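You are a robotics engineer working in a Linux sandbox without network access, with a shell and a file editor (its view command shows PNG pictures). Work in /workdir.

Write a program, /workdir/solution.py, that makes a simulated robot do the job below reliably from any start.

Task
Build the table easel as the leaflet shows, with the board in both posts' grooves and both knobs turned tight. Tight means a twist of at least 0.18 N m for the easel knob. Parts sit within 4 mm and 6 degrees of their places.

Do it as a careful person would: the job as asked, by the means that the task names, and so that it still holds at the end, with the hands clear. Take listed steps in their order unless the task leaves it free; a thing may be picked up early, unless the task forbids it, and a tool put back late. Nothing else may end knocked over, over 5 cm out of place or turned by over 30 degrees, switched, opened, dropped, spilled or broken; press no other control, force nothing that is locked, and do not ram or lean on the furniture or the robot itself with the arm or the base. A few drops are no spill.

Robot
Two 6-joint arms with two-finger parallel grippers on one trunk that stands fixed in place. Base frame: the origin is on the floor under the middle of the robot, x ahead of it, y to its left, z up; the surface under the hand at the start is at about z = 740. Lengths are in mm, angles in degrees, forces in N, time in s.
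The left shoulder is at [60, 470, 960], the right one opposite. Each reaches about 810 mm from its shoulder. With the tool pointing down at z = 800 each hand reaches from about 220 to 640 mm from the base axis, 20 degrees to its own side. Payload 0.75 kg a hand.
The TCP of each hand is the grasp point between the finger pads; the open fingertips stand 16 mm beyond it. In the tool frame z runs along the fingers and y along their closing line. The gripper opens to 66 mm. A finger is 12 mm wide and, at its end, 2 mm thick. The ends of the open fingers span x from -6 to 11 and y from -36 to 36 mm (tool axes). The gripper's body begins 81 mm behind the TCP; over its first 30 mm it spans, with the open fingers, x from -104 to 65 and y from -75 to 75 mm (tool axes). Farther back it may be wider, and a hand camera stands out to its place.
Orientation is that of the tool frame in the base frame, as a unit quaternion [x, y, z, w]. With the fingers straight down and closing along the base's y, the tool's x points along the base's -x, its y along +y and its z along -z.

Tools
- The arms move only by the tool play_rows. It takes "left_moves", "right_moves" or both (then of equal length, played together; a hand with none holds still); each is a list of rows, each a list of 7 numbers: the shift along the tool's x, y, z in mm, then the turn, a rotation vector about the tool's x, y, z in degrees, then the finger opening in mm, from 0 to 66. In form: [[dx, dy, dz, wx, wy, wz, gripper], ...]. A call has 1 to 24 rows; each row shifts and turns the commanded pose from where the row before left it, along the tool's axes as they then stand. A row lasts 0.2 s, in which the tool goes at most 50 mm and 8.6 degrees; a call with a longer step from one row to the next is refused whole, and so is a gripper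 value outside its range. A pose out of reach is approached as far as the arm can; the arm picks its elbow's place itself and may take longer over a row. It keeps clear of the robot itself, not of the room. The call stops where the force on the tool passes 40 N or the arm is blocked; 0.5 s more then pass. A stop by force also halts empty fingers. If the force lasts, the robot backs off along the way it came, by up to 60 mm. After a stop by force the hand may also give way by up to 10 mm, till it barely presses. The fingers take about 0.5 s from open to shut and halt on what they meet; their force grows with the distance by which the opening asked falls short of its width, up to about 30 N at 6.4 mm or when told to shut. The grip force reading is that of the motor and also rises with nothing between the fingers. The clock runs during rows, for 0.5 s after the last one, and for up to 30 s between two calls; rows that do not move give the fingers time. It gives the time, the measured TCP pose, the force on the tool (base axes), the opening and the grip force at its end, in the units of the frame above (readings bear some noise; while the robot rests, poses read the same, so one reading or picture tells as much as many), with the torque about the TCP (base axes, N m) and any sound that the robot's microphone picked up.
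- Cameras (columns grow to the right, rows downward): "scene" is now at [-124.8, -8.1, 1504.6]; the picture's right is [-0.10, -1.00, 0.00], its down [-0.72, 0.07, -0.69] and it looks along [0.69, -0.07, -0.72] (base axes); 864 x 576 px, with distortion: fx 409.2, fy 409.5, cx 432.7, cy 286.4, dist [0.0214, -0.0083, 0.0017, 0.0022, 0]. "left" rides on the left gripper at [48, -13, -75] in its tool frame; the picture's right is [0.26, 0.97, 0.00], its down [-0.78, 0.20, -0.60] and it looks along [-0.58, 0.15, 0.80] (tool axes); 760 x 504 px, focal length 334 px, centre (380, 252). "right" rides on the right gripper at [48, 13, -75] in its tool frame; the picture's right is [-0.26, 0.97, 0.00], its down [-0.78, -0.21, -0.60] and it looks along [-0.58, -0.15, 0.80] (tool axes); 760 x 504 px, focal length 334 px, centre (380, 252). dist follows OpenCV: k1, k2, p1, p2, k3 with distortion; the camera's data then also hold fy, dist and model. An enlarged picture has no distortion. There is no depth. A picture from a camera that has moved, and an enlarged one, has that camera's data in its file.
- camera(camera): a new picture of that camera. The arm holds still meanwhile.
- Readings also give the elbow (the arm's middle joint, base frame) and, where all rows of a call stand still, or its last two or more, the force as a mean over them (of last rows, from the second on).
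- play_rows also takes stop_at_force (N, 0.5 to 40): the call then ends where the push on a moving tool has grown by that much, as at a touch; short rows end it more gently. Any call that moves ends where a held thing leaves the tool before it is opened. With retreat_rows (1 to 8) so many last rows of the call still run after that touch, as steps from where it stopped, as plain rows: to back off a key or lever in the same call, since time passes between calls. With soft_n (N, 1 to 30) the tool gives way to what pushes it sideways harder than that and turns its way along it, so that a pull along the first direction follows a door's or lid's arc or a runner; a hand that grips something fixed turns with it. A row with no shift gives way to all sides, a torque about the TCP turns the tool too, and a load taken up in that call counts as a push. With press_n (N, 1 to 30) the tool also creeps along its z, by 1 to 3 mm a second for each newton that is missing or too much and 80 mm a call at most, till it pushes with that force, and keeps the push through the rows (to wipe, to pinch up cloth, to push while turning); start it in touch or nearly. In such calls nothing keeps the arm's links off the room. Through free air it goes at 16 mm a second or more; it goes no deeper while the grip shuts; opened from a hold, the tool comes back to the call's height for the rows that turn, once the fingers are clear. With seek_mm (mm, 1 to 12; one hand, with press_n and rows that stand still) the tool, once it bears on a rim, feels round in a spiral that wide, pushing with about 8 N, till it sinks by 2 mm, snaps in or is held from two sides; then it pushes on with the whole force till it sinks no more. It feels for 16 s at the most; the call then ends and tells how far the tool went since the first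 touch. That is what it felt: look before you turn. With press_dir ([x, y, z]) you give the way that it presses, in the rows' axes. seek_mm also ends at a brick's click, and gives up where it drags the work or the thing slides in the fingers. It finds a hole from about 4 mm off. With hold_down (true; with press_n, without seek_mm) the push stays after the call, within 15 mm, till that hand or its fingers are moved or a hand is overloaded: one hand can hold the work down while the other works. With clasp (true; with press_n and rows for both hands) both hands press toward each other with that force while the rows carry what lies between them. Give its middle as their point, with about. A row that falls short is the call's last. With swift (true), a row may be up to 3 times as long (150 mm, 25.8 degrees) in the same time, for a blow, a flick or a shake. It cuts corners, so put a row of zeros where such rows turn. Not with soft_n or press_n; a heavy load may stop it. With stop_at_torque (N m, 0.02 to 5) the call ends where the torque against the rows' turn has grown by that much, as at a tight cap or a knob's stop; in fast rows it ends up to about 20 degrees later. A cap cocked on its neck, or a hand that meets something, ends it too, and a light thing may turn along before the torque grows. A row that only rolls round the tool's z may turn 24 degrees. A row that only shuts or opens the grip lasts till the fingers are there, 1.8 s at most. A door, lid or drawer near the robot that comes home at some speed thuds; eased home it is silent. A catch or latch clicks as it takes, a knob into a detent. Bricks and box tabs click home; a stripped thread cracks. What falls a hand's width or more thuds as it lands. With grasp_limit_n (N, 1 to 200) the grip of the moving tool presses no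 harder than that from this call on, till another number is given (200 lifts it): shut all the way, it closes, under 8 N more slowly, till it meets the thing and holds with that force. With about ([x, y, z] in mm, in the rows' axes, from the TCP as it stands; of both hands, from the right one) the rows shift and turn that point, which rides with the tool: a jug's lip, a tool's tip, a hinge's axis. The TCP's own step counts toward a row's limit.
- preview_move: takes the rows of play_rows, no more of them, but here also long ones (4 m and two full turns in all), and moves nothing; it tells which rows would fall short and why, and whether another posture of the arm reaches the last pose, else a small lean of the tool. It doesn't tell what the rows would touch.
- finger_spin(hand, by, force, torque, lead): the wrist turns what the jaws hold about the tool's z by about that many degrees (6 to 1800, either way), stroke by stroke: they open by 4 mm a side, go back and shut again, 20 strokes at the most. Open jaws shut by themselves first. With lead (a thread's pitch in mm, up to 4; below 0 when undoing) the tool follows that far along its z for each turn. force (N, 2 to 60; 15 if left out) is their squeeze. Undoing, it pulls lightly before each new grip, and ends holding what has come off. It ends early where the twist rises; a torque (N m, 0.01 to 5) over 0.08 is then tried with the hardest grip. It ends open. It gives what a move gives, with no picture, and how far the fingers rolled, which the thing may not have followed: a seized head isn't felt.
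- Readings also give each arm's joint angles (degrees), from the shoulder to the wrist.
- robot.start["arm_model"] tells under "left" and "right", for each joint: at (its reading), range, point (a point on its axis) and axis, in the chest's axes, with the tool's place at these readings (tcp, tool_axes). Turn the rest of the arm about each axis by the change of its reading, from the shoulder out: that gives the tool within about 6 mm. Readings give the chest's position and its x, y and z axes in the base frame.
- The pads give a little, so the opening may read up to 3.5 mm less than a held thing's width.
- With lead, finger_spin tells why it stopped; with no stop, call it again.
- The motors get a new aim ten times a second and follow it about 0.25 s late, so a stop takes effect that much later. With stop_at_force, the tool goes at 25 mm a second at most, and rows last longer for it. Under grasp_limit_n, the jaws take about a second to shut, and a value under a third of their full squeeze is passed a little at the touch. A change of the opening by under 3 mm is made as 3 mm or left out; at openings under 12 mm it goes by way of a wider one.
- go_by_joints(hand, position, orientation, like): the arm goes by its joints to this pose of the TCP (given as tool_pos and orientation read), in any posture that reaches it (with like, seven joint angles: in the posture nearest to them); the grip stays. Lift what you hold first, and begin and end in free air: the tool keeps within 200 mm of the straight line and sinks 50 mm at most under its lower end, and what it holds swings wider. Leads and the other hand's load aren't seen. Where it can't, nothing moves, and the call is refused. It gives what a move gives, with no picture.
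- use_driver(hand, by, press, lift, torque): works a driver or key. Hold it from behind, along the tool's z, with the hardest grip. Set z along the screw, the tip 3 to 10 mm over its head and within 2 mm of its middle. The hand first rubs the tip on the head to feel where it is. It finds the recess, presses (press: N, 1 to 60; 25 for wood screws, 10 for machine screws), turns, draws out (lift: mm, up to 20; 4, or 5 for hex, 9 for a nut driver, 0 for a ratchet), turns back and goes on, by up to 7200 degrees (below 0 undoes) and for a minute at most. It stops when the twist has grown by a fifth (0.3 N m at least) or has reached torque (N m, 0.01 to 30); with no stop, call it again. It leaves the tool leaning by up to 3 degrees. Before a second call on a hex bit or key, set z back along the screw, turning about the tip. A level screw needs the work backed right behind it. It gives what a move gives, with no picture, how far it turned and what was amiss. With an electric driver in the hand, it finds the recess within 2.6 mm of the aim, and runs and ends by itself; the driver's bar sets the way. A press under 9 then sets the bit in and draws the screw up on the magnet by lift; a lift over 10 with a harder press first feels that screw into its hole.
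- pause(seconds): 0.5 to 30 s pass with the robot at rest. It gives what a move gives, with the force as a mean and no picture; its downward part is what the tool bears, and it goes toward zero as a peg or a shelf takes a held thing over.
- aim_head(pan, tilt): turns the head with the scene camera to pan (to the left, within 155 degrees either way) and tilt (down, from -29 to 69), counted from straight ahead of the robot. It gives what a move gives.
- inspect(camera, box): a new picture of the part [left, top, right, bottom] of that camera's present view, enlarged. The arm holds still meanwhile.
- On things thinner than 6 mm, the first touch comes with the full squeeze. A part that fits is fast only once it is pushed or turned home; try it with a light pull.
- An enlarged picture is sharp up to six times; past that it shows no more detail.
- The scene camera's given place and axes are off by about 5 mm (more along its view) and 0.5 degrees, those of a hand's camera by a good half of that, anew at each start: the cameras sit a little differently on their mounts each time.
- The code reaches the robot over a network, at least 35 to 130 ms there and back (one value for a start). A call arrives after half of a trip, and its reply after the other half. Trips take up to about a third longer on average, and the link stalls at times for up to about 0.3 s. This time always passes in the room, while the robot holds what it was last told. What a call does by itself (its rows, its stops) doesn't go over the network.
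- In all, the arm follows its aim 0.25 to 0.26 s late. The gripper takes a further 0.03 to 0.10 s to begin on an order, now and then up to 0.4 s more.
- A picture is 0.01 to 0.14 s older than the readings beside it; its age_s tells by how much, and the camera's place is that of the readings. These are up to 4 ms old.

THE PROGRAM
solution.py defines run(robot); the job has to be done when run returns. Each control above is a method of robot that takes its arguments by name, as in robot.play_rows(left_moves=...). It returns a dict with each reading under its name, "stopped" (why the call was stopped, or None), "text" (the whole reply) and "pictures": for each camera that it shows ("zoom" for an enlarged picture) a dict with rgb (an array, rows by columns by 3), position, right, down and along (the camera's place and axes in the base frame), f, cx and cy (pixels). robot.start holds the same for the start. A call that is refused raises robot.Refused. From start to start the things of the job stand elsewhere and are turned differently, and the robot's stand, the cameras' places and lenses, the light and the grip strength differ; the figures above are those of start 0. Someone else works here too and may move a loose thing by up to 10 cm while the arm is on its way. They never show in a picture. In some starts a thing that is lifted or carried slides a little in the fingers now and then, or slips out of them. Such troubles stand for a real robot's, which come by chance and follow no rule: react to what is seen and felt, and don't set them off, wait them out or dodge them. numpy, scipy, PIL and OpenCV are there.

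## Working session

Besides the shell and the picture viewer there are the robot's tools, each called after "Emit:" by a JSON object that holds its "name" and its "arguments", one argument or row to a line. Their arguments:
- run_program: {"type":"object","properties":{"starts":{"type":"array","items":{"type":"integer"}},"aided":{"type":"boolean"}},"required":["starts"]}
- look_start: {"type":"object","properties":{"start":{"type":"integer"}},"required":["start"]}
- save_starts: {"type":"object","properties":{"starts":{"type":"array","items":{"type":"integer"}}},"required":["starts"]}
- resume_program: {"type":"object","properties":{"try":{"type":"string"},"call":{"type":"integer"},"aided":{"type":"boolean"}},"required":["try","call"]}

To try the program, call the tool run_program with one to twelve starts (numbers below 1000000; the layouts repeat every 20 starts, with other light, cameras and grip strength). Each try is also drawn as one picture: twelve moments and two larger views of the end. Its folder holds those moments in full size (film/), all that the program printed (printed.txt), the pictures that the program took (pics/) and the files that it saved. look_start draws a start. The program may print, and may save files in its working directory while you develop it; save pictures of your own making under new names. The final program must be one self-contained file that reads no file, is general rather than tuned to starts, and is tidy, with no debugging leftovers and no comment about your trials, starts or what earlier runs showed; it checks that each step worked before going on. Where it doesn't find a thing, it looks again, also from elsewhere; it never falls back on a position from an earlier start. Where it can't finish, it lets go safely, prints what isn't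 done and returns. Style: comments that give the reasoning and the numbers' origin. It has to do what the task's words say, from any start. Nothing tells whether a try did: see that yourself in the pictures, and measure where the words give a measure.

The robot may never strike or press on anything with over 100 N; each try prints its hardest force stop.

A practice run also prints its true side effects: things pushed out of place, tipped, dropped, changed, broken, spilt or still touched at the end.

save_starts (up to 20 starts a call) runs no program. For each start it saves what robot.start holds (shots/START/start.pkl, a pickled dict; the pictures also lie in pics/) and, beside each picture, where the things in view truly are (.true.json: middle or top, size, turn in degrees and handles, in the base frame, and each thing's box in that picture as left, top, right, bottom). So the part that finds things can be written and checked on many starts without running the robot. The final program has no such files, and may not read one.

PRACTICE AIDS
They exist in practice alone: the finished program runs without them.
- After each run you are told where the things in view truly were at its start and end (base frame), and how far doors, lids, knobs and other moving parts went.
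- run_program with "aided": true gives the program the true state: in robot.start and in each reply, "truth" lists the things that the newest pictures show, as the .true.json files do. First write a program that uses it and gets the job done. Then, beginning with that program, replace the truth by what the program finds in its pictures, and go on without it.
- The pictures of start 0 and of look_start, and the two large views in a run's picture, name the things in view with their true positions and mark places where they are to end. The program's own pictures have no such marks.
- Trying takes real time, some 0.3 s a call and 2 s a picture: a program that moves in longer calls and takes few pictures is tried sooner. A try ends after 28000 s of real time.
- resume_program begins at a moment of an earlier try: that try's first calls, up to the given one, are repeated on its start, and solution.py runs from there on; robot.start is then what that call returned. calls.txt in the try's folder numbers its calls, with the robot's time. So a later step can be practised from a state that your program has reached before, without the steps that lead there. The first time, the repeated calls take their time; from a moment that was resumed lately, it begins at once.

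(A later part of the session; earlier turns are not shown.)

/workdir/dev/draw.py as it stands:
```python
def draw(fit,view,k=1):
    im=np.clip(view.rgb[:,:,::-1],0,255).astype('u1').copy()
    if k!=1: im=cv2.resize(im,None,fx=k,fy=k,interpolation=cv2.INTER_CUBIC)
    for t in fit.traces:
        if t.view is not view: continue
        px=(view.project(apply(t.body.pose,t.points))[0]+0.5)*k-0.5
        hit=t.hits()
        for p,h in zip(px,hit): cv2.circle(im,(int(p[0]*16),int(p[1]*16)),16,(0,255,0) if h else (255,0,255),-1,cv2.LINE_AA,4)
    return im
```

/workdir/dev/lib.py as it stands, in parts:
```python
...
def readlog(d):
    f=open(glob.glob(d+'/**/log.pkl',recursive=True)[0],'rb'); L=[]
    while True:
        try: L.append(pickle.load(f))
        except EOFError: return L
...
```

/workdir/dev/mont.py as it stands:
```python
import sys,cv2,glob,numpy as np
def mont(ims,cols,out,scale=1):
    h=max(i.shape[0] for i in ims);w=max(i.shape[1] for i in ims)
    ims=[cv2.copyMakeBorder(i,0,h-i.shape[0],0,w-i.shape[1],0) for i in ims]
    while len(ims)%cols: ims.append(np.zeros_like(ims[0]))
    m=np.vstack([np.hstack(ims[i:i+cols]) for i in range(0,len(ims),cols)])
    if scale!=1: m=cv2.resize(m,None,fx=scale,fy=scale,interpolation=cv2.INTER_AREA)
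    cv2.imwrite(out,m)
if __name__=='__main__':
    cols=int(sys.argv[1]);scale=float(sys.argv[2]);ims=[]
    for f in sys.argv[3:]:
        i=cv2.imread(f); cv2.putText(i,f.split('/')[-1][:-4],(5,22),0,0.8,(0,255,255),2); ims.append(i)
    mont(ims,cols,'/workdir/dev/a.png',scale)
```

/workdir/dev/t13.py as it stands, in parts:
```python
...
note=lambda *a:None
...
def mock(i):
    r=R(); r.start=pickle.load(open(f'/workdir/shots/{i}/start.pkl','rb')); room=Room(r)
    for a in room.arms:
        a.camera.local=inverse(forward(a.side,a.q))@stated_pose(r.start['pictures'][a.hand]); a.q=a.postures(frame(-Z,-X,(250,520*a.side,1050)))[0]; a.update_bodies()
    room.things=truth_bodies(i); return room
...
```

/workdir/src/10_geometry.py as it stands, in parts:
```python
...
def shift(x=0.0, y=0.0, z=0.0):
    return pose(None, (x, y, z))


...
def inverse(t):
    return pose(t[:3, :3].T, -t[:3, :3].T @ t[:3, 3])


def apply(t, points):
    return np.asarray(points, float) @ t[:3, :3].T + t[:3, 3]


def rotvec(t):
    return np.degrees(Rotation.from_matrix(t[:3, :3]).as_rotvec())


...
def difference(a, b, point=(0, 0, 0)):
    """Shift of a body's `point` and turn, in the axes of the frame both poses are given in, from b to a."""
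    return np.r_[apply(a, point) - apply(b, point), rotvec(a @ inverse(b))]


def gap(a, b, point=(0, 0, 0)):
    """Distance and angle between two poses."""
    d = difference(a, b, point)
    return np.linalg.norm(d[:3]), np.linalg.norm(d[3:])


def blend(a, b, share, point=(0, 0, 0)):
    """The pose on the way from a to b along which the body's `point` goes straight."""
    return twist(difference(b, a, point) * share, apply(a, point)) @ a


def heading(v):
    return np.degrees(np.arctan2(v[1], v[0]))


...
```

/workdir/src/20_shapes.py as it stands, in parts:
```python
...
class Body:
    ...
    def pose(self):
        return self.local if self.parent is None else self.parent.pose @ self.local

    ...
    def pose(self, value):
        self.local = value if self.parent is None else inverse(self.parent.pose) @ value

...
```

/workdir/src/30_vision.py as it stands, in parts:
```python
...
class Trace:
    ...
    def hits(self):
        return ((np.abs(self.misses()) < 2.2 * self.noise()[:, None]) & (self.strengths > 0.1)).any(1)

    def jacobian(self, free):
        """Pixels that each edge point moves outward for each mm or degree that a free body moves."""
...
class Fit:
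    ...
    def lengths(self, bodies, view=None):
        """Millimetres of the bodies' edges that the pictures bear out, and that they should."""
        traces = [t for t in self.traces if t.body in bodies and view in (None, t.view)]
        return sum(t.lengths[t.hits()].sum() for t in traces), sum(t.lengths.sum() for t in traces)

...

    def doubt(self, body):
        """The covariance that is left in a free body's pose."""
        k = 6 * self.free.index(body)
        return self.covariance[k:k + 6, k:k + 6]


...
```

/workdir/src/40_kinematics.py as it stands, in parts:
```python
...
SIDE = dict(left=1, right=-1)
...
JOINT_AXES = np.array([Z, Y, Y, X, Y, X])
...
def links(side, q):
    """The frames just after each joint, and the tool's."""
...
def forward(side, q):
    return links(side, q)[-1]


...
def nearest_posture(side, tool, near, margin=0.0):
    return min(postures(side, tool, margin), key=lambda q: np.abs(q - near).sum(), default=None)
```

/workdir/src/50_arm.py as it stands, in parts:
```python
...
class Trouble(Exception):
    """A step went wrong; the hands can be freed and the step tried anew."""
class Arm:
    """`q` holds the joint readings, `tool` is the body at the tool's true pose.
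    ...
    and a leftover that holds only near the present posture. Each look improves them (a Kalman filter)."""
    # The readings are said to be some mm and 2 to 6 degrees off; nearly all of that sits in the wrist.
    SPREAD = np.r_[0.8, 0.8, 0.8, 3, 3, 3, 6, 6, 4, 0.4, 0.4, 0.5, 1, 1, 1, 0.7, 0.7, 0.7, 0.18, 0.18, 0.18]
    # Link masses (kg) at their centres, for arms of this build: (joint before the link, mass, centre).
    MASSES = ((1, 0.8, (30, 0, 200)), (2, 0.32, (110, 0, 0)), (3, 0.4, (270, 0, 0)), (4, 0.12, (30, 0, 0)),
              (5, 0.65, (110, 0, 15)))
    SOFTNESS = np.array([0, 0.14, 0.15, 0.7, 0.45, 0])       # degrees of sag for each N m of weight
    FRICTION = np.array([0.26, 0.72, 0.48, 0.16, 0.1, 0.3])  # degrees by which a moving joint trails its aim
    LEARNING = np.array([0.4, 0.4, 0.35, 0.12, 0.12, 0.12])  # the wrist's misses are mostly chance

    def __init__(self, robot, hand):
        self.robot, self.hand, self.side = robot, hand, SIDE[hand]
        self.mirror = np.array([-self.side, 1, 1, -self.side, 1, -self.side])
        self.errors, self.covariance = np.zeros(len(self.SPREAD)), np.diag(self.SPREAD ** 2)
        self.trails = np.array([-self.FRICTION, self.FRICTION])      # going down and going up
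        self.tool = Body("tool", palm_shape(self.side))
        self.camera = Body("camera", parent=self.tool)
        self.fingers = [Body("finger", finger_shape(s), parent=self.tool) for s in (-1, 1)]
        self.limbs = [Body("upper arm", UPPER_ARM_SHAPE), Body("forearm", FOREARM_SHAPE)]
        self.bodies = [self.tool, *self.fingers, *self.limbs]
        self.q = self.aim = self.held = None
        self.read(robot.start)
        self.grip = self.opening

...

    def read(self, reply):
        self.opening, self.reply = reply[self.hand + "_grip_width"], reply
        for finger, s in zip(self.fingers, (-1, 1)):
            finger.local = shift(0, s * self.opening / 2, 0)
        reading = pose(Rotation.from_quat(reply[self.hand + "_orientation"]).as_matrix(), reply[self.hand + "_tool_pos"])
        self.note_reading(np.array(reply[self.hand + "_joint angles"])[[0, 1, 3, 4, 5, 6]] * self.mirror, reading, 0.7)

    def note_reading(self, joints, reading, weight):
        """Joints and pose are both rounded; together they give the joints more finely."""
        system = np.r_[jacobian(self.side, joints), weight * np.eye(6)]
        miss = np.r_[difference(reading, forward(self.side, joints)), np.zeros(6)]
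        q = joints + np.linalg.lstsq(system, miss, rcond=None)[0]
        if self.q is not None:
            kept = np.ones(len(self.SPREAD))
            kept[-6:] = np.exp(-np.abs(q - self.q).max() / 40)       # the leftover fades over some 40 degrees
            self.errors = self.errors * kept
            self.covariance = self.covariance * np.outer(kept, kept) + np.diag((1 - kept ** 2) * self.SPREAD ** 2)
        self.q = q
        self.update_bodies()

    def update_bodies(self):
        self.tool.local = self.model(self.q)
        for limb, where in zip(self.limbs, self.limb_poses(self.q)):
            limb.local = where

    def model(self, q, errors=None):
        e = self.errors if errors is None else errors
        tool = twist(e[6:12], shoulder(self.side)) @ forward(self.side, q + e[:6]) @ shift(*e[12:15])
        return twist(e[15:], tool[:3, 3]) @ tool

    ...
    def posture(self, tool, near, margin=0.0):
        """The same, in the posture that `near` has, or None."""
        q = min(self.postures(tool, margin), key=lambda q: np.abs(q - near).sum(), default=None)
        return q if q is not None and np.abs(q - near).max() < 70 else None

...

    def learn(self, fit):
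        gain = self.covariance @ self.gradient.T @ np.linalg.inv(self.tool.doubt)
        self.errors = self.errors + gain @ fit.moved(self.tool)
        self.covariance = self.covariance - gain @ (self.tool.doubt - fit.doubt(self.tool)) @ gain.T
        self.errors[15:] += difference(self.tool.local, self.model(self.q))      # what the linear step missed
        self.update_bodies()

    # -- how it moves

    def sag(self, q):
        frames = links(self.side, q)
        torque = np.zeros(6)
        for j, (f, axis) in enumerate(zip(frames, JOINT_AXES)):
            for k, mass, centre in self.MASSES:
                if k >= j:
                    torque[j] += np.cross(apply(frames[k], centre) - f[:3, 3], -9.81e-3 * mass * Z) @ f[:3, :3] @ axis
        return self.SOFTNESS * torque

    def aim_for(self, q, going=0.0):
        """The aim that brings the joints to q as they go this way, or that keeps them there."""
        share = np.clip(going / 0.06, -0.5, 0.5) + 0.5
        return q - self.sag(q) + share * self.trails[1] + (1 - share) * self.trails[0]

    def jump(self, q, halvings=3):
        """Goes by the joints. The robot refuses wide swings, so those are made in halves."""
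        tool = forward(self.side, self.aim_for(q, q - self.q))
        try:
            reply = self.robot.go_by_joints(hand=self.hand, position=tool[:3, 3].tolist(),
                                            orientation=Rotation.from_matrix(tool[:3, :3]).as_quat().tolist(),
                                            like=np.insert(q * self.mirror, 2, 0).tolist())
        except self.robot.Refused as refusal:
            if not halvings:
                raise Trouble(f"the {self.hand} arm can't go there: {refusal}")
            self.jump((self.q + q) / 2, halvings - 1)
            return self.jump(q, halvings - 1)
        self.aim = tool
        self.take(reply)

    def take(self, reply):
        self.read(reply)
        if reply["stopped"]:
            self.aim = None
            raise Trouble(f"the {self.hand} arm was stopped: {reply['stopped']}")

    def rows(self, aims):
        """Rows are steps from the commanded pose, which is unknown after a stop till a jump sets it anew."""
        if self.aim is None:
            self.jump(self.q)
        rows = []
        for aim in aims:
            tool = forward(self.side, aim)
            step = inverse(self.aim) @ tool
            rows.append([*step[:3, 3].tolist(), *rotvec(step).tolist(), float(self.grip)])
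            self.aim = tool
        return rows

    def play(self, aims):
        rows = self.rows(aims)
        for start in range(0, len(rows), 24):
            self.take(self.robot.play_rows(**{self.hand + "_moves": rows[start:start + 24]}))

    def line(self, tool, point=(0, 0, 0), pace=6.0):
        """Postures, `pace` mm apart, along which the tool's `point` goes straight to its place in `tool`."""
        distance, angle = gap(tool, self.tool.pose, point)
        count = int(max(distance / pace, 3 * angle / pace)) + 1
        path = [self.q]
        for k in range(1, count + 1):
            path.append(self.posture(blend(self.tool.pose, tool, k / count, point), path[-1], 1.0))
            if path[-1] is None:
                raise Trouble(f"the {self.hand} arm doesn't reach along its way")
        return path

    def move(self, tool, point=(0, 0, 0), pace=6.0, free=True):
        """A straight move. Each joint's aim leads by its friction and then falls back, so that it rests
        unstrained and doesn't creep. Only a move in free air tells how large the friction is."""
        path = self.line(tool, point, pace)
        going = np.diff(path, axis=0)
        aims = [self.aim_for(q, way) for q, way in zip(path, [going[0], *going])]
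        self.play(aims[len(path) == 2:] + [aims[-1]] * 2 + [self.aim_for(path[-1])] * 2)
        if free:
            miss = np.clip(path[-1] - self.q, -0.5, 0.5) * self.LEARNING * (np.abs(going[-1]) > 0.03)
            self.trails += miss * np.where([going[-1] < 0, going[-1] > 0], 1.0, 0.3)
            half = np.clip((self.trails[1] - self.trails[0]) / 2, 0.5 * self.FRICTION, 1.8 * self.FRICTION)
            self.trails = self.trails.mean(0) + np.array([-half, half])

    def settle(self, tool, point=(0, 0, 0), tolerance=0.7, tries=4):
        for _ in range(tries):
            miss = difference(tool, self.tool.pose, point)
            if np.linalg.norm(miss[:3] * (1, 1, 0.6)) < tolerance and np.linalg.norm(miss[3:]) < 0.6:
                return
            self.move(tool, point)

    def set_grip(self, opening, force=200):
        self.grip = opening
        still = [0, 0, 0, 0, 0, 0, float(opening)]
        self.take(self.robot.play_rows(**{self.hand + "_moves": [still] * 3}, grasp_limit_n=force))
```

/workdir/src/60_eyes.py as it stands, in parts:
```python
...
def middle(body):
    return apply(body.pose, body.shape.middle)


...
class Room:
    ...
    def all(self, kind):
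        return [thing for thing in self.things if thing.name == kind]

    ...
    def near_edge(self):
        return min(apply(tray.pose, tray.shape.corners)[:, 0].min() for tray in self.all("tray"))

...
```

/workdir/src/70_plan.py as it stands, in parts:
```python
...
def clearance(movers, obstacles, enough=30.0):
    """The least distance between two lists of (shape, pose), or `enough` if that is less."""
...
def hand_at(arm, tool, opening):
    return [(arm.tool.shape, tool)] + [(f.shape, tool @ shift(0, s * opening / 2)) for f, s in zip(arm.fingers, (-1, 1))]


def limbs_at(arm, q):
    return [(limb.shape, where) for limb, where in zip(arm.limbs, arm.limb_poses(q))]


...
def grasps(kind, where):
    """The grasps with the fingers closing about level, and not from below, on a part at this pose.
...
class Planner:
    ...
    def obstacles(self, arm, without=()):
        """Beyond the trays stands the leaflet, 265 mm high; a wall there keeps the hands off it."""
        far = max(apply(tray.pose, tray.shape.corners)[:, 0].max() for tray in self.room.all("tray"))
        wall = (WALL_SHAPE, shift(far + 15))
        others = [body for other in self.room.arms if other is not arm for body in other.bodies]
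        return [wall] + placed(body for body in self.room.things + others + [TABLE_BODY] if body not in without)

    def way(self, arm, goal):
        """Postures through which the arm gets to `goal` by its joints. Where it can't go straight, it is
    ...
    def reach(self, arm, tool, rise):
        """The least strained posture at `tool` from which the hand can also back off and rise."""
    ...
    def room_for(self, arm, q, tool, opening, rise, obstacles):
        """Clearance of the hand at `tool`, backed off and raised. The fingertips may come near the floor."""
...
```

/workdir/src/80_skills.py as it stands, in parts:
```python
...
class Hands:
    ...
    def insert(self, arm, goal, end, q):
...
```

View /workdir/dev/a.png

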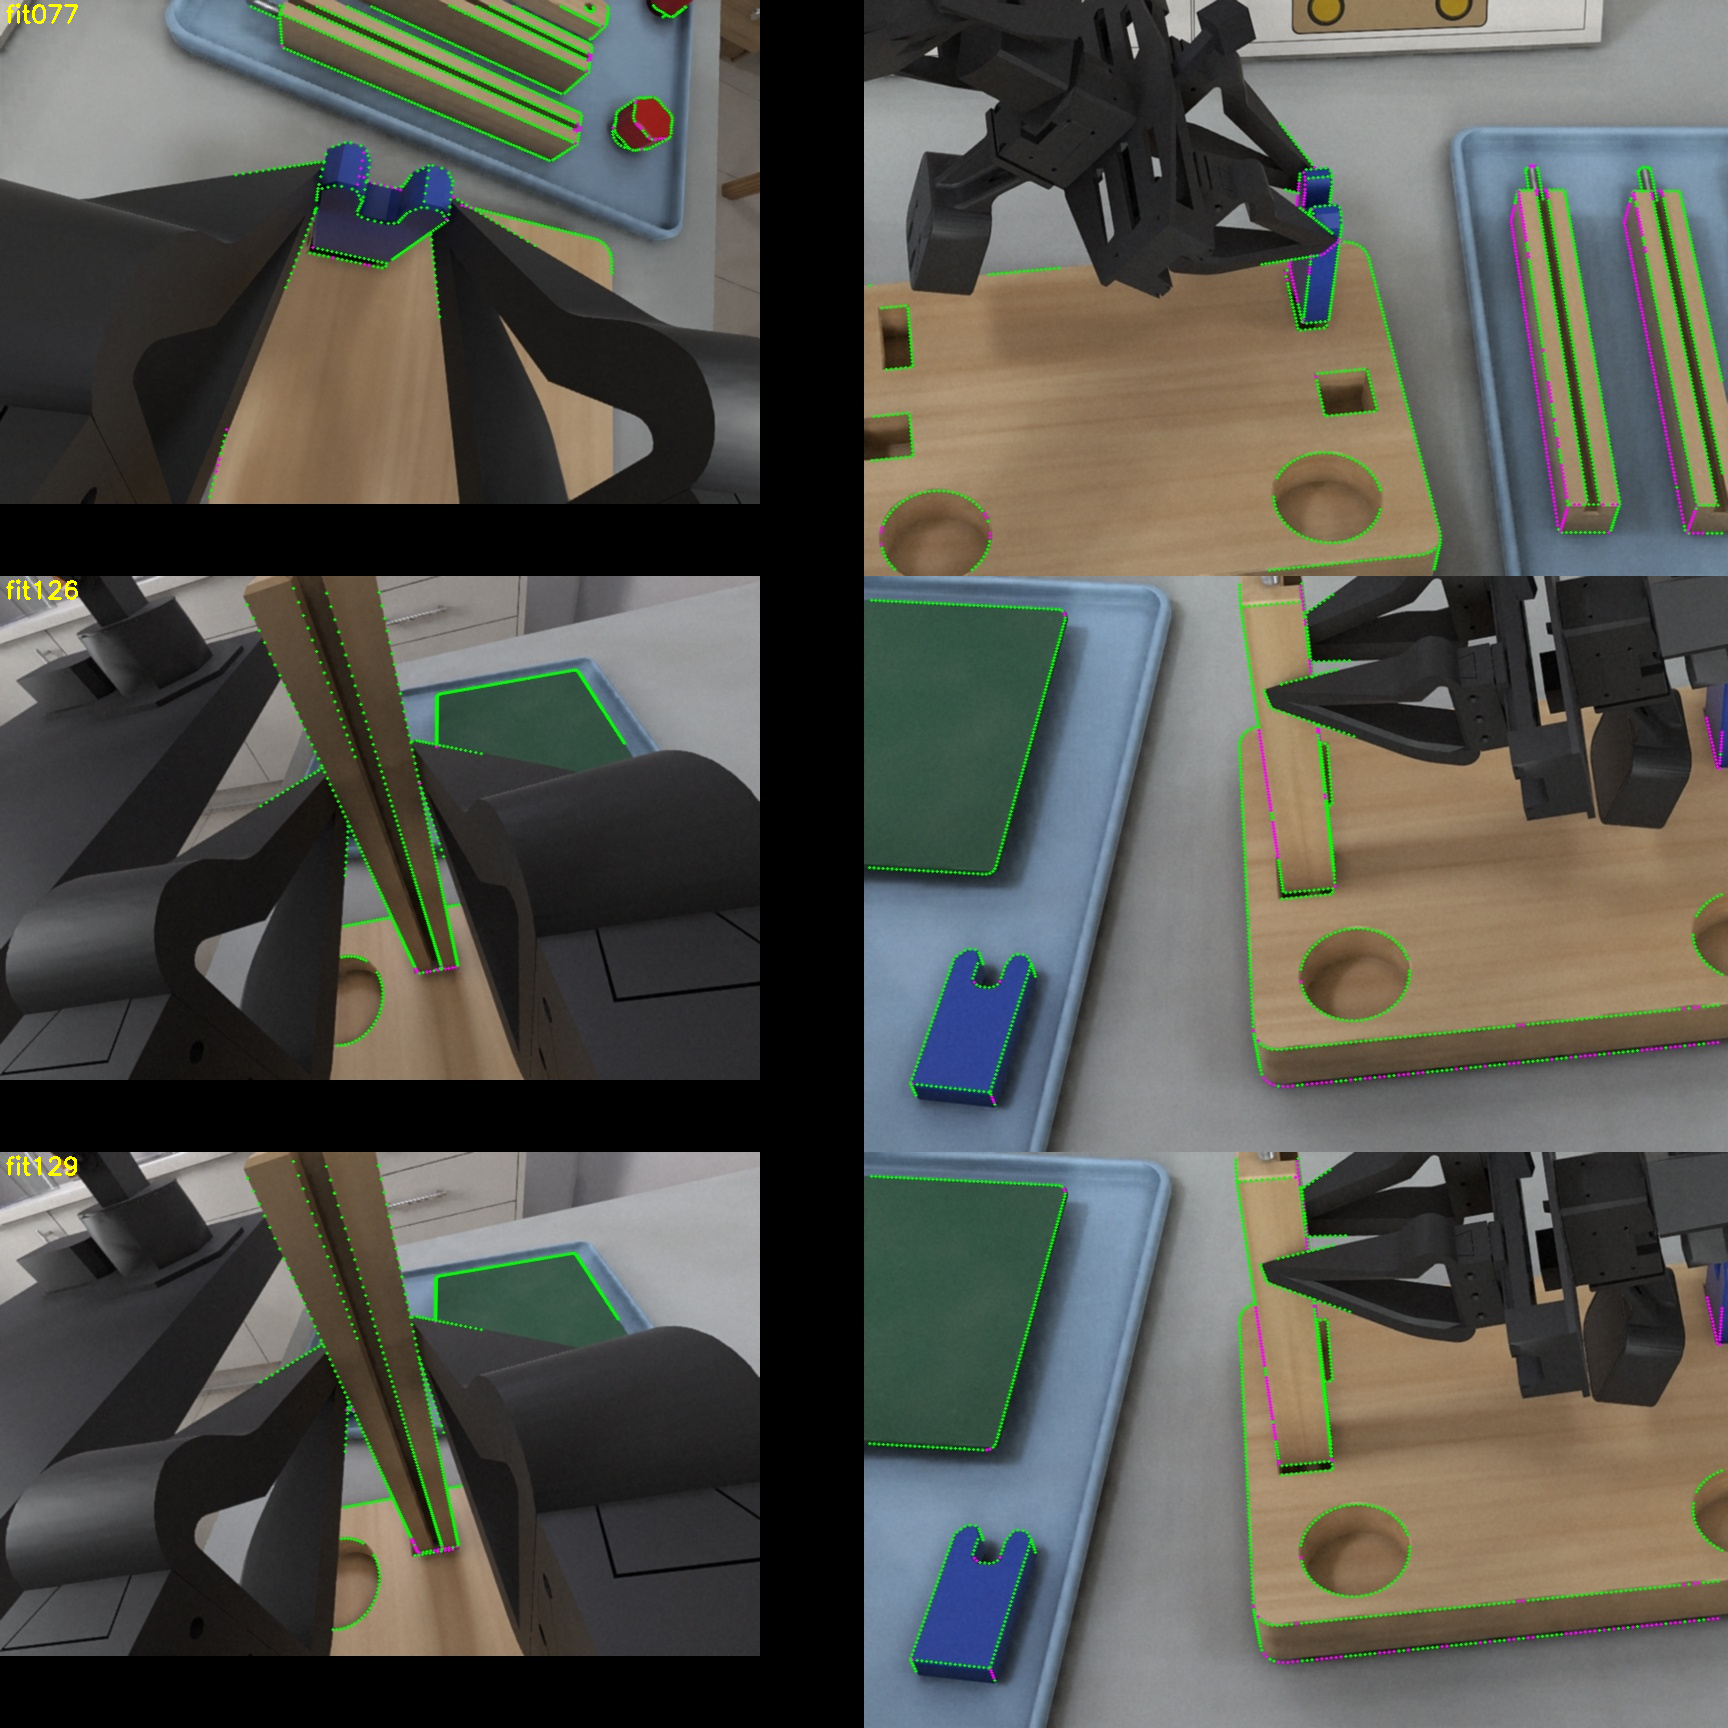

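```bash
cd /workdir && cat > dev/t15.py <<'E'
exec(open('/workdir/dev/lib.py').read())
rows=[]
for d in ['runs/012_start15','runs/012_start5','runs/011_start0','runs/011_start8','runs/011_start16','runs/010_start0','runs/009_start0']:
    try: L=readlog(d)
    except Exception as e: continue
    aim={}
    for i,(n,k,r) in enumerate(L):
        if not isinstance(r,dict) or 'left_tool_pos' not in r: continue
        for h in SIDE:
            s=SIDE[h]; act=False
            if n=='go_by_joints' and k['hand']==h:
                aim[h]=pose(Rotation.from_quat(k['orientation']).as_matrix(),k['position']); act=True
            if h+'_moves' in k and aim.get(h) is not None:
                for row in k[h+'_moves']: aim[h]=aim[h]@pose(Rotation.from_rotvec(np.radians(row[3:6])).as_matrix(),row[:3])
                act=True
                if r['stopped'] or 'press_n' in k or 'stop_at_force' in k: aim[h]=None; act=False
            if act:
                q=np.array(r[h+'_joint angles'])[[0,1,3,4,5,6]]*np.array([-s,1,1,-s,1,-s])
                qa=nearest_posture(s,aim[h],q)
                if qa is None or np.abs(qa-q).max()>6 or abs(q[4])<20: continue
                J=jacobian(s,q); F=np.array(r[h+'_wrist_force']); M=np.array(r[h+'_moment'])
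                tau=np.degrees(J[:3].T@F)*1e-3+J[3:].T@M
                a=Arm.__new__(Arm); a.side=s
                old=Arm.SOFTNESS; a.SOFTNESS=np.ones(6)
                rows.append((qa-q,tau,a.sag(q)))
e,t,g=map(np.array,zip(*rows)); print(len(e))
for j in range(6):
    A=np.c_[t[:,j],g[:,j],np.ones(len(e))]; c=np.linalg.lstsq(A,e[:,j],rcond=None)[0]
    A2=np.c_[e[:,j],g[:,j],np.ones(len(e))]; c2=np.linalg.lstsq(A2,t[:,j],rcond=None)[0]
    print(j,'lag=a*tau+b*g+c',c,'res',np.std(e[:,j]-A@c).round(3),'sd lag',e[:,j].std().round(2),'sd tau',t[:,j].std().round(2),'| inverse',(1/c2[0]).round(2))
E
python3 dev/t15.py; cat runs/012_start5/notes.txt | tail -8 | cut -c1-220; cat dev/t13.py
```

```text
604
0 lag=a*tau+b*g+c [-0.12  0.   -0.02] res 0.219 sd lag 0.23 sd tau 0.54 | inverse -1.52
1 lag=a*tau+b*g+c [-0.27 -0.1  -0.34] res 0.42 sd lag 0.52 sd tau 0.93 | inverse -1.04
2 lag=a*tau+b*g+c [-0.14 -0.06 -0.29] res 0.215 sd lag 0.34 sd tau 1.84 | inverse -0.24
3 lag=a*tau+b*g+c [-0.02 -0.68  0.  ] res 0.207 sd lag 0.24 sd tau 0.26 | inverse -36.65
4 lag=a*tau+b*g+c [-0.03 -0.46 -0.01] res 0.185 sd lag 0.2 sd tau 1.13 | inverse -0.84
5 lag=a*tau+b*g+c [-2.32  2.39  0.02] res 0.264 sd lag 0.32 sd tau 0.07 | inverse -7.86
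[33]    fit base 0.96 board 0.82 post 0.95 post 0.91 fork 0.87 fork 0.87 cup 0.82 cup 0.75 finger 1.00 finger 1.00 | [ 1.14 -1.16 -1.26 -1.01  0.46 -0.37]
[33] cal right [  4.46 -10.41 127.76  43.45  61.41 -98.44] [ 0.6  -0.13  0.28 -3.88  0.4  -0.07  1.32  0.27  5.19 -0.34  0.45  0.23  0.39 -0.38 -0.2 ]
[35]    fit base 0.98 roll 0.66 rail 0.94 post 0.90 post 0.96 knob 0.87 finger 1.00 finger 1.00 | [-0.61  1.38 -1.44  0.12 -0.02 -0.01]
[35] cal right [ 66.9   -0.74 117.65 -35.52  46.52 136.37] [ 0.64 -0.06  0.18 -3.84  0.41  0.01  1.25  0.37  4.62 -0.38  0.4   0.25  0.89 -0.59 -0.22]
[37]    fit base 0.98 roll 0.82 rail 0.95 post 0.78 post 0.93 knob 0.76 finger 1.00 finger 1.00 | [-0.71  0.65 -0.43 -0.25 -0.02 -0.22]
[37] cal right [ 65.48   5.99 105.19 -21.57  74.63  49.6 ] [ 0.61  0.06  0.03 -3.81  0.5   0.02  0.73  0.43  4.34 -0.44  0.35  0.24  0.95 -0.42 -0.41]
[38] no plan ('fork', 1)
[38] PLAN ('fork', -1) 8.292042887586415 left [-0.  -3.3 46. ] [-27.04  49.15  81.83 -19.74  85.52 158.43] [-36.03  42.45  93.51 -81.2   37.29 -63.01]
exec(open('/workdir/dev/lib.py').read())
import time
note=lambda *a:None
class R: pass
def mock(i):
    r=R(); r.start=pickle.load(open(f'/workdir/shots/{i}/start.pkl','rb')); room=Room(r)
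    for a in room.arms:
        a.camera.local=inverse(forward(a.side,a.q))@stated_pose(r.start['pictures'][a.hand]); a.q=a.postures(frame(-Z,-X,(250,520*a.side,1050)))[0]; a.update_bodies()
    room.things=truth_bodies(i); return room
def goals(base):
    G={}
    for s in(-1,1):
        G['fork',s]=Goal(base,shift(s*FORK_X,FORK_Y,-SLOT_DEPTH)@turn(Z,90),SLOT_DEPTH,[(0,0,0)],turns(Z,2))
        G['post',s]=Goal(base,shift(s*POST_X,0,-SOCKET_DEPTH)@turn(Z,90+90*s),SOCKET_DEPTH,[(0,0,0)])
        G['cup',s]=Goal(base,shift(s*CUP_X,CUP_Y,-RECESS_DEPTH),RECESS_DEPTH,[(0,0,0)],turns(Z,16))
        G['knob',s]=Goal(base,shift(s*POST_X,0,168),12,[(0,0,0)],turns(Z,12))
    G['roll',0]=Goal(base,shift(0,FORK_Y,33)@turn(Y,90),14,[(0,0,-92),(0,0,92)],[a@b for a in turns(Z,2) for b in turns(X,2)])
    G['rail',0]=Goal(base,shift(0,0,162),24,[(100,0,-6),(-100,0,-6)],turns(Z,2))
    G['board',0]=Goal(base,shift(0,0,78),156,[(94,0,-78),(-94,0,-78)],turns(Z,2))
    return G
if __name__=='__main__':
  for i in map(int,sys.argv[1:]):
    room=mock(i); P=Planner(room); base=room.all('base')[0]
    L,Rr=sorted(room.all('tray'),key=lambda t:-t.pose[1,3]); hi=apply(L.pose,L.shape.corners)[:,1].min()-130; lo=apply(Rr.pose,Rr.shape.corners)[:,1].max()+130
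    base.local=shift(room.near_edge()+90,np.clip(0,lo,hi),770)@turn(Z,-90); G=goals(base); print(i,base.pose[:2,3]); used=[]
    for key in [('fork',1),('fork',-1),('roll',0),('post',-1),('post',1),('board',0),('rail',0),('knob',1),('knob',-1),('cup',1),('cup',-1)]:
        t=time.time(); parts=[p for p in room.all(key[0]) if p not in used]
        plans=[(P.transfer(p,p.pose,30,G[key]),p) for p in parts] if key[0]!='board' else []; plans=sorted([x for x in plans if x[0]],key=lambda x:x[0][0])
        if plans:
            (c,a,g,q,end,q2),p=plans[0]; print('  ',key,'%.1fs cost %.1f'%(time.time()-t,c),a.hand,'pinch',apply(g.local,PINCH).round(),'z',(p.pose@g.local)[:3,2],q.round(),'->',(end@g.local)[:3,2],q2.round())
        else: p=parts[0]; print('  ',key,'%.1fs none'%(time.time()-t))
        used.append(p); p.local=G[key].poses()[0]
```

```bash
cd /workdir && cat > dev/t16.py <<'E'
import sys; sys.argv=sys.argv[:1]
exec(open('/workdir/dev/t13.py').read())
room=mock(5); P=Planner(room); arm=room.arms[0]; print(arm.q, [ (t.name,middle(t).round()) for t in room.things if t.name in('fork','cup','tray','board')])
q=np.array([-27.04,49.15,81.83,-19.74,85.52,158.43]); arm.opening=48
goal=arm.posture(arm.model(q)@shift(0,0,-40),q); print(goal, arm.model(goal))
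obs=P.obstacles(arm)
for lift in (0,14,36):
  g=goal+lift*np.array((0,-1,0,0,1,0)); print('lift',lift)
  for s in np.linspace(0,1,7):
    qq=arm.q+(g-arm.q)*s; mv=hand_at(arm,arm.model(qq),48)+limbs_at(arm,qq)
    print('  ',arm.model(qq)[:3,3].round(),[round(clearance([m],obs,99)) for m in mv])
t=time.time()
try: print(P.way(arm,goal))
except Trouble as e: print(e)
print(time.time()-t)
L=readlog('runs/012_start5'); print([(n,k) for n,k,r in L[-3:]])
E
python3 dev/t16.py; grep -n "\] [a-z]* \[" runs/012_start5/notes.txt | head -16 | cut -c1-100
```

```text
[ 14.74 -31.01 120.63   0.    90.38  14.74] [('fork', array([351., 236., 750.])), ('cup', array([353., 369., 771.])), ('fork', array([348., 168., 750.])), ('cup', array([350., 297., 771.])), ('board', array([504., 262., 758.])), ('tray', array([ 439., -361.,  748.])), ('tray', array([444., 265., 748.]))]
[-25.54  49.02  74.79 -18.81  92.68 157.19] [[  0.76   0.05  -0.65 394.88]
 [  0.03  -1.    -0.05 238.66]
 [ -0.65   0.02  -0.76 793.05]
 [  0.     0.     0.     1.  ]]
lift 0
   [ 250.  520. 1050.] [99, 99, 99, 99, 99]
   [ 302.  493. 1038.] [99, 99, 99, 99, 99]
   [ 350.  455. 1012.] [99, 99, 99, 99, 99]
   [387. 406. 974.] [99, 99, 99, 99, 99]
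   [409. 351. 923.] [81, 99, 99, 99, 99]
   [412. 293. 862.] [44, 51, 47, 99, 52]
   [395. 239. 793.] [47, 18, 19, 99, 66]
lift 14
   [ 250.  520. 1050.] [99, 99, 99, 99, 99]
   [ 291.  492. 1048.] [99, 99, 99, 99, 99]
   [ 329.  454. 1038.] [99, 99, 99, 99, 99]
   [ 359.  409. 1020.] [99, 99, 99, 99, 99]
   [380. 358. 993.] [94, 99, 99, 99, 99]
   [389. 303. 959.] [82, 99, 99, 99, 99]
   [383. 247. 919.] [80, 81, 99, 99, 68]
lift 36
   [ 250.  520. 1050.] [99, 99, 99, 99, 99]
   [ 272.  489. 1064.] [99, 99, 99, 99, 99]
   [ 291.  454. 1076.] [99, 99, 99, 99, 99]
   [ 305.  416. 1085.] [99, 99, 99, 99, 99]
   [ 314.  376. 1092.] [99, 99, 99, 99, 99]
   [ 317.  334. 1096.] [99, 99, 99, 99, 99]
   [ 315.  293. 1098.] [99, 99, 99, 99, 99]
no free way for the left arm
29.621514320373535
[('camera', {'camera': 'right'}), ('go_by_joints', {'hand': 'right', 'position': [253.43658261180403, -511.24519030390223, 1050.977358315804], 'orientation': [0.0058939743660387485, 0.9990338069719458, 0.034807494853616915, 0.02617540630685357], 'like': [-16.498908341412633, -31.1461739280517, 0.0, 121.37373858769665, 4.457117538198504, 89.00271700196814, -15.788380416688367]}), ('play_rows', {'left_moves': [[0, 0, 0, 0, 0, 0, 48.0], [0, 0, 0, 0, 0, 0, 48.0], [0, 0, 0, 0, 0, 0, 48.0]], 'grasp_limit_n': 200})]
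18:[22] tray [ 437.11 -366.76  748.  ] -1.1 [-0. -0.  1.]
19:[22] tray [443.52 261.48 748.  ] 177.6 [ 0. -0.  1.]
20:[22] base [377.14 -67.34 755.  ] -88.0 [ 0. -0.  1.]
21:[22] board [503.39 258.08 758.  ] 87.4 [-1.    0.04  0.  ]
22:[22] roll [ 459.87 -452.48  766.9 ] 178.7 [ 1.   -0.02 -0.  ]
23:[22] rail [ 466.18 -374.72  750.  ] -1.1 [-0.  0.  1.]
24:[22] post [ 458.08 -263.11  755.  ] 158.0 [ 1.   -0.02  0.  ]
25:[22] post [ 457.03 -316.96  755.  ] 157.0 [ 1.   -0.02  0.  ]
26:[22] fork [346.13 162.66 750.  ] -95.4 [ 1.   -0.09 -0.  ]
27:[22] fork [349.02 230.88 750.  ] -88.3 [1.   0.03 0.  ]
28:[22] cup [347.59 291.81 771.  ] 2.2 [-0. -0.  1.]
29:[22] cup [350.84 364.07 771.  ] -1.6 [ 0. -0.  1.]
30:[22] knob [ 315.71 -294.03  754.5 ] 28.8 [-0.  0.  1.]
31:[22] knob [ 298.17 -459.75  754.5 ] -18.9 [-0.  0.  1.]
```

```bash
cd /workdir && cat > dev/t16.py <<'E'
import sys; sys.argv=sys.argv[:1]
exec(open('/workdir/dev/t13.py').read())
for i in (0,15,5,7):
  room=mock(i); P=Planner(room); arm=room.arms[0]
  forks=sorted(room.all('fork'),key=lambda f:-f.pose[1,3]); cup=min(room.all('cup'),key=lambda f:f.pose[1,3])
  f=forks[0]; print(i,middle(f),middle(cup),middle(forks[1]),heading(f.pose[:3,2]))
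  obs=P.obstacles(arm,[f]); out=[]
  for g in grasps('fork',f.pose):
    tool=f.pose@g.local; c,q=P.reach(arm,tool,30)
    if q is None: continue
    own=clearance(hand_at(arm,g.local,g.opening),[(f.shape,np.eye(4))])
    r=P.room_for(arm,q,tool,g.opening,30,obs); r2=P.room_for(arm,q,tool,g.opening-5,30,obs)
    if tool[0,2]<-.1: out.append((round(g.point[2]),round(np.degrees(np.arcsin(-tool[0,2]))),int(np.sign(tool[0,0])),round(c),round(own,1),round(r,1),round(r2,1)))
  print([tuple(map(float,o)) for o in out if o[0]==46])
E
python3 dev/t16.py
```

```text
0 [348. 205. 750.] [349. 266. 771.] [342. 137. 750.] -0.999999999908996
[(46.0, 50.0, -1.0, 5.0, 6.7, -8.8, -8.8), (46.0, 50.0, 1.0, 4.0, 6.7, -3.4, -3.4), (46.0, 40.0, -1.0, 1.0, 6.6, -0.4, -0.4), (46.0, 40.0, 1.0, 1.0, 6.6, 3.5, 3.5), (46.0, 30.0, -1.0, 0.0, 6.6, 2.9, 3.5), (46.0, 30.0, 1.0, 0.0, 6.6, 0.4, 2.6), (46.0, 20.0, -1.0, 0.0, 6.6, -1.0, 1.1), (46.0, 20.0, 1.0, 0.0, 6.6, -2.3, -0.8), (46.0, 10.0, -1.0, 0.0, 6.7, -3.5, -2.2), (46.0, 10.0, 1.0, 0.0, 6.7, -4.9, -2.7)]
15 [340. 295. 750.] [340. 355. 771.] [336. 227. 750.] 9.001320584006678e-11
[(46.0, 60.0, -1.0, 5.0, 6.7, -32.7, -32.7), (46.0, 60.0, 1.0, 4.0, 6.7, -5.7, -5.7), (46.0, 50.0, -1.0, 2.0, 6.7, -8.8, -8.8), (46.0, 50.0, 1.0, 4.0, 6.7, -3.4, -3.4), (46.0, 40.0, -1.0, 0.0, 6.6, -0.4, -0.4), (46.0, 40.0, 1.0, 4.0, 6.6, 3.5, 3.5), (46.0, 30.0, -1.0, 0.0, 6.6, 2.8, 3.5), (46.0, 30.0, 1.0, 3.0, 6.6, -0.1, 1.7), (46.0, 20.0, -1.0, 0.0, 6.6, -1.9, 0.4), (46.0, 20.0, 1.0, 2.0, 6.6, -3.3, -1.3), (46.0, 10.0, -1.0, 0.0, 6.7, -4.5, -3.2), (46.0, 10.0, 1.0, 1.0, 6.7, -5.8, -3.6)]
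5 [351. 236. 750.] [350. 297. 771.] [348. 168. 750.] 1.0000000000890097
[(46.0, 50.0, -1.0, 4.0, 6.7, -8.8, -8.8), (46.0, 50.0, 1.0, 3.0, 6.7, -3.4, -3.4), (46.0, 40.0, -1.0, 1.0, 6.6, -0.4, -0.4), (46.0, 40.0, 1.0, 2.0, 6.6, 3.5, 3.5), (46.0, 30.0, -1.0, 0.0, 6.6, 2.7, 3.5), (46.0, 30.0, 1.0, 1.0, 6.6, 0.4, 2.6), (46.0, 20.0, -1.0, 0.0, 6.6, -1.0, 1.0), (46.0, 20.0, 1.0, 0.0, 6.6, -2.3, -0.8), (46.0, 10.0, -1.0, 0.0, 6.7, -3.5, -2.3), (46.0, 10.0, 1.0, 0.0, 6.7, -5.0, -2.7)]
7 [324. 222. 750.] [315. 282. 771.] [329. 154. 750.] 9.000000000081007
[(46.0, 59.0, -1.0, 5.0, 6.7, -32.7, -32.7), (46.0, 59.0, 1.0, 4.0, 6.7, -5.7, -5.7), (46.0, 49.0, -1.0, 2.0, 6.7, -8.8, -8.8), (46.0, 49.0, 1.0, 1.0, 6.7, -3.4, -3.4), (46.0, 39.0, -1.0, 1.0, 6.6, -0.4, -0.4), (46.0, 39.0, 1.0, 1.0, 6.6, 3.5, 3.5), (46.0, 30.0, -1.0, 0.0, 6.6, 2.3, 3.5), (46.0, 30.0, 1.0, 0.0, 6.6, -0.0, 2.1), (46.0, 20.0, -1.0, 0.0, 6.6, -1.4, 0.6), (46.0, 20.0, 1.0, 0.0, 6.6, -2.7, -1.2), (46.0, 10.0, -1.0, 0.0, 6.7, -3.9, -2.6), (46.0, 10.0, 1.0, 0.0, 6.7, -5.3, -3.0)]
```

```bash
cd /workdir && python3 - <<'E'
import re
p='src/50_arm.py'; s=open(p).read()
a=s.index("    def read(self, reply):"); b=s.index("    def update_bodies(self):")
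s=s[:a]+'''    def read(self, reply):
        self.opening = reply[self.hand + "_grip_width"]
        for finger, s in zip(self.fingers, (-1, 1)):
            finger.local = shift(0, s * self.opening / 2, 0)
        # Joints and pose are both rounded; together they give the joints more finely.
        joints = np.array(reply[self.hand + "_joint angles"])[[0, 1, 3, 4, 5, 6]] * self.mirror
        reading = pose(Rotation.from_quat(reply[self.hand + "_orientation"]).as_matrix(), reply[self.hand + "_tool_pos"])
        system = np.r_[jacobian(self.side, joints), 0.7 * np.eye(6)]
        miss = np.r_[difference(reading, forward(self.side, joints)), np.zeros(6)]
        q = joints + np.linalg.lstsq(system, miss, rcond=None)[0]
        if self.q is not None:
            kept = np.ones(len(self.SPREAD))
            kept[-6:] = np.exp(-np.abs(q - self.q).max() / 40)       # the leftover fades over some 40 degrees
            self.errors = self.errors * kept
            self.covariance = self.covariance * np.outer(kept, kept) + np.diag((1 - kept ** 2) * self.SPREAD ** 2)
        self.q = q
        self.update_bodies()

'''+s[b:]
a=s.index("    # -- how it moves")
s=s[:a]+'''    # -- how it moves

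    def sag(self, q):
        frames = links(self.side, q)
        torque = np.zeros(6)
        for j, (f, axis) in enumerate(zip(frames, JOINT_AXES)):
            for k, mass, centre in self.MASSES:
                if k >= j:
                    torque[j] += np.cross(apply(frames[k], centre) - f[:3, 3], -9.81e-3 * mass * Z) @ f[:3, :3] @ axis
        return self.SOFTNESS * torque

    def aim_for(self, q, going=0.0):
        """The aim that brings the joints to q as they go this way, or that keeps them there."""
        share = np.clip(going / 0.06, -0.5, 0.5) + 0.5
        return q - self.sag(q) + share * self.trails[1] + (1 - share) * self.trails[0]

    def aims_along(self, path):
        """Each joint's aim leads it by its friction."""
        going = np.diff(path, axis=0)
        return [self.aim_for(q, way) for q, way in zip(path, [going[0], *going])]

    def jump(self, q, halvings=3):
        """Goes by the joints. The robot refuses wide swings, so those are made in halves."""
        aim = self.aim_for(q, q - self.q)
        tool = forward(self.side, aim)
        try:
            reply = self.robot.go_by_joints(hand=self.hand, position=tool[:3, 3].tolist(),
                                            orientation=Rotation.from_matrix(tool[:3, :3]).as_quat().tolist(),
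                                            like=np.insert(q * self.mirror, 2, 0).tolist())
        except self.robot.Refused as refusal:
            if not halvings:
                raise Trouble(f"the {self.hand} arm can't go there: {refusal}")
            self.jump((self.q + q) / 2, halvings - 1)
            return self.jump(q, halvings - 1)
        self.aim = aim
        self.take(reply)

    def take(self, reply):
        self.read(reply)
        if reply["stopped"]:
            self.aim = None
            raise Trouble(f"the {self.hand} arm was stopped: {reply['stopped']}")

    def rows(self, aims):
        """Rows are steps from the commanded pose, which is unknown after a stop till a jump sets it anew."""
        if self.aim is None:
            self.jump(self.q)
        tools = [forward(self.side, aim) for aim in (self.aim, *aims)]
        self.aim = aims[-1]
        steps = [inverse(a) @ b for a, b in zip(tools, tools[1:])]
        return [[*step[:3, 3].tolist(), *rotvec(step).tolist(), float(self.grip)] for step in steps]

    def play(self, aims):
        rows = self.rows(aims)
        for start in range(0, len(rows), 24):
            try:
                self.take(self.robot.play_rows(**{self.hand + "_moves": rows[start:start + 24]}))
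            except self.robot.Refused as refusal:
                self.aim = None
                raise Trouble(f"the {self.hand} arm can't move so: {refusal}")

    def trace(self, tools, near, margin=1.0):
        """The postures, one following from the other, for a run of poses; None if one is out of reach."""
        path = [near]
        for tool in tools:
            path.append(self.posture(tool, path[-1], margin))
            if path[-1] is None:
                return None
        return path[1:]

    def follow(self, tools):
        """At the end the aims fall back, so that the joints rest unstrained and don't creep."""
        path = self.trace(tools, self.q)
        if path is None:
            raise Trouble(f"the {self.hand} arm doesn't reach along its way")
        path = [self.q, *path]
        aims = self.aims_along(path)
        self.play(aims[len(path) == 2:] + [aims[-1]] * 2 + [self.aim_for(path[-1])] * 2)
        return path

    def move(self, tool, point=(0, 0, 0), pace=6.0, free=True):
        """Takes the tool's `point` straight to its place in `tool`, by `pace` mm a row."""
        distance, angle = gap(tool, self.tool.pose, point)
        count = int(max(distance / pace, 3 * angle / pace)) + 1
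        path = self.follow([blend(self.tool.pose, tool, k / count, point) for k in range(1, count + 1)])
        if free:
            self.learn_friction(path[-1], path[-1] - path[-2])

    def learn_friction(self, wanted, going):
        """Only a move in free air tells how large the friction is."""
        miss = np.clip(wanted - self.q, -0.5, 0.5) * self.LEARNING * (np.abs(going) > 0.03)
        self.trails += miss * np.where([going < 0, going > 0], 1.0, 0.3)
        half = np.clip((self.trails[1] - self.trails[0]) / 2, 0.5 * self.FRICTION, 1.8 * self.FRICTION)
        self.trails = self.trails.mean(0) + np.array([-half, half])

    def nudge(self, tool, points, free=True):
        """A move of a few mm that brings the tool's `points` to their places in `tool`. Each joint that moves
        adds its own scatter, so only those are used that do more good than harm; the others keep their aims."""
        here, speeds = self.tool.pose, jacobian(self.side, self.q + self.errors[:6])
        weights = np.array([1, 1, 0.5]) / np.sqrt(len(points))      # height matters less; a degree counts as 0.7 mm
        system = np.vstack([(speeds[:3].T + np.cross(np.radians(speeds[3:].T), here[:3, :3] @ p)).T * weights[:, None]
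                            for p in points] + [0.7 * speeds[3:]])
        miss = np.r_[((apply(tool, points) - apply(here, points)) * weights).ravel(), 0.7 * difference(tool, here)[3:]]
        choices = []
        for used in np.array(list(itertools.product((0, 1), repeat=6)))[1:]:
            step = np.linalg.lstsq(system * used, miss, rcond=None)[0] * used
            choices.append((np.sum((system @ step - miss) ** 2) + np.sum((system * used * self.SCATTER) ** 2), step))
        step = min(choices, key=lambda choice: choice[0])[1]
        path = np.linspace(self.q, self.q + step, int(np.linalg.norm(miss) / 1.5) + 2)
        aims = self.aims_along(path)[len(path) == 2:]
        aims += [aims[-1]] * 2 + [self.aim_for(path[-1])] * 2
        self.play([aim if self.aim is None else np.where(step == 0, self.aim, aim) for aim in aims])
        note("      nudge", step, "miss", self.q - path[-1])
        if free:
            self.learn_friction(path[-1], step)

    def settle(self, tool, points, tolerance, tries):
        for _ in range(tries):
            miss = (apply(tool, points) - apply(self.tool.pose, points)) * (1, 1, 0.5)
            if np.linalg.norm(miss, axis=1).max() < tolerance and gap(tool, self.tool.pose)[1] < 1.2:
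                return
            self.nudge(tool, points)

    def relax(self):
        """Takes the strain out of the joints where they stand."""
        self.play([self.aim_for(self.q)] * 2)

    def set_grip(self, opening, force=200):
        self.grip = opening
        still = [0, 0, 0, 0, 0, 0, float(opening)]
        self.take(self.robot.play_rows(**{self.hand + "_moves": [still] * 3}, grasp_limit_n=force))
'''
s=s.replace('''    LEARNING = np.array([0.4, 0.4, 0.35, 0.12, 0.12, 0.12])  # the wrist's misses are mostly chance
''','''    SCATTER = np.array([0.04, 0.05, 0.05, 0.2, 0.15, 0.25])  # degrees by which it misses even so
    LEARNING = np.array([0.4, 0.4, 0.35, 0.12, 0.12, 0.12])  # the wrist's misses are mostly chance
''').replace("self.q = self.aim = self.held = None","self.q = self.aim = self.held = self.grasp = None")
open(p,'w').write(s)

p='src/30_vision.py'; s=open(p).read()
s=s.replace('''    def doubt(self, body):
        """The covariance''','''    def firmness(self, body):
        """The share of the body's edges that is borne out, in the direction where it is least: a post that
        has slid along itself still fits with its long edges, but not with its ends. A few mm of edge say little."""
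        found, expected = 5 * np.eye(3), 5 * np.eye(3)
        for t in (t for t in self.traces if t.body is body):
            across = t.normal @ t.view.pose[:3, :2].T
            expected += across.T @ (across * t.lengths[:, None])
            found += across.T @ (across * (t.lengths * t.hits())[:, None])
        return np.linalg.eigvals(np.linalg.solve(expected, found)).real.min()

    def doubt(self, body):
        """The covariance''')
open(p,'w').write(s)
E
cat > dev/t17.py <<'E'
import sys; sys.argv=sys.argv[:1]
exec(open('/workdir/dev/t13.py').read())
for i in range(20):
    room=mock(i); base=room.all('base')[0]
    L,R_=sorted(room.all('tray'),key=lambda t:-t.pose[1,3]); hi=apply(L.pose,L.shape.corners)[:,1].min(); lo=apply(R_.pose,R_.shape.corners)[:,1].max()
    print(i,'gap',round(lo),round(hi),'w',round(hi-lo),'base',base.pose[:2,3].round(),round(heading(base.pose[:3,0])),'off',round(base.pose[1,3]-(lo+hi)/2),'near',round(room.near_edge()))
E
python3 dev/t17.py
```

```text
0 gap -275 76 w 351 base [418. -96.] -93 off 3 near 264
1 gap -170 148 w 318 base [453. -17.] 5 off -6 near 262
2 gap -220 112 w 332 base [425. -73.] -86 off -19 near 275
3 gap -171 192 w 363 base [393.  -9.] 80 off -20 near 267
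4 gap -218 130 w 348 base [447. -62.] -100 off -18 near 263
5 gap -218 117 w 335 base [379. -62.] -88 off -11 near 272
6 gap -103 209 w 311 base [456.  53.] -1 off 0 near 263
7 gap -218 107 w 325 base [405. -83.] -4 off -27 near 229
8 gap -118 234 w 352 base [453.  44.] -168 off -14 near 257
9 gap -170 171 w 341 base [476.  -2.] -93 off -2 near 303
10 gap -177 157 w 334 base [502.  -8.] 13 off 2 near 320
11 gap -220 91 w 311 base [437. -60.] -89 off 5 near 266
12 gap -120 238 w 358 base [473.  50.] -87 off -9 near 325
13 gap -221 114 w 334 base [445. -27.] 9 off 27 near 258
14 gap -215 125 w 340 base [465. -54.] -81 off -9 near 264
15 gap -170 170 w 340 base [413.  -6.] -83 off -6 near 259Traceback (most recent call last):
  File "/workdir/dev/t17.py", line 5, in <module>
    L,R_=sorted(room.all('tray'),key=lambda t:-t.pose[1,3]); hi=apply(L.pose,L.shape.corners)[:,1].min(); lo=apply(R_.pose,R_.shape.corners)[:,1].max()
    ^^^^
ValueError: not enough values to unpack (expected 2, got 1)
```

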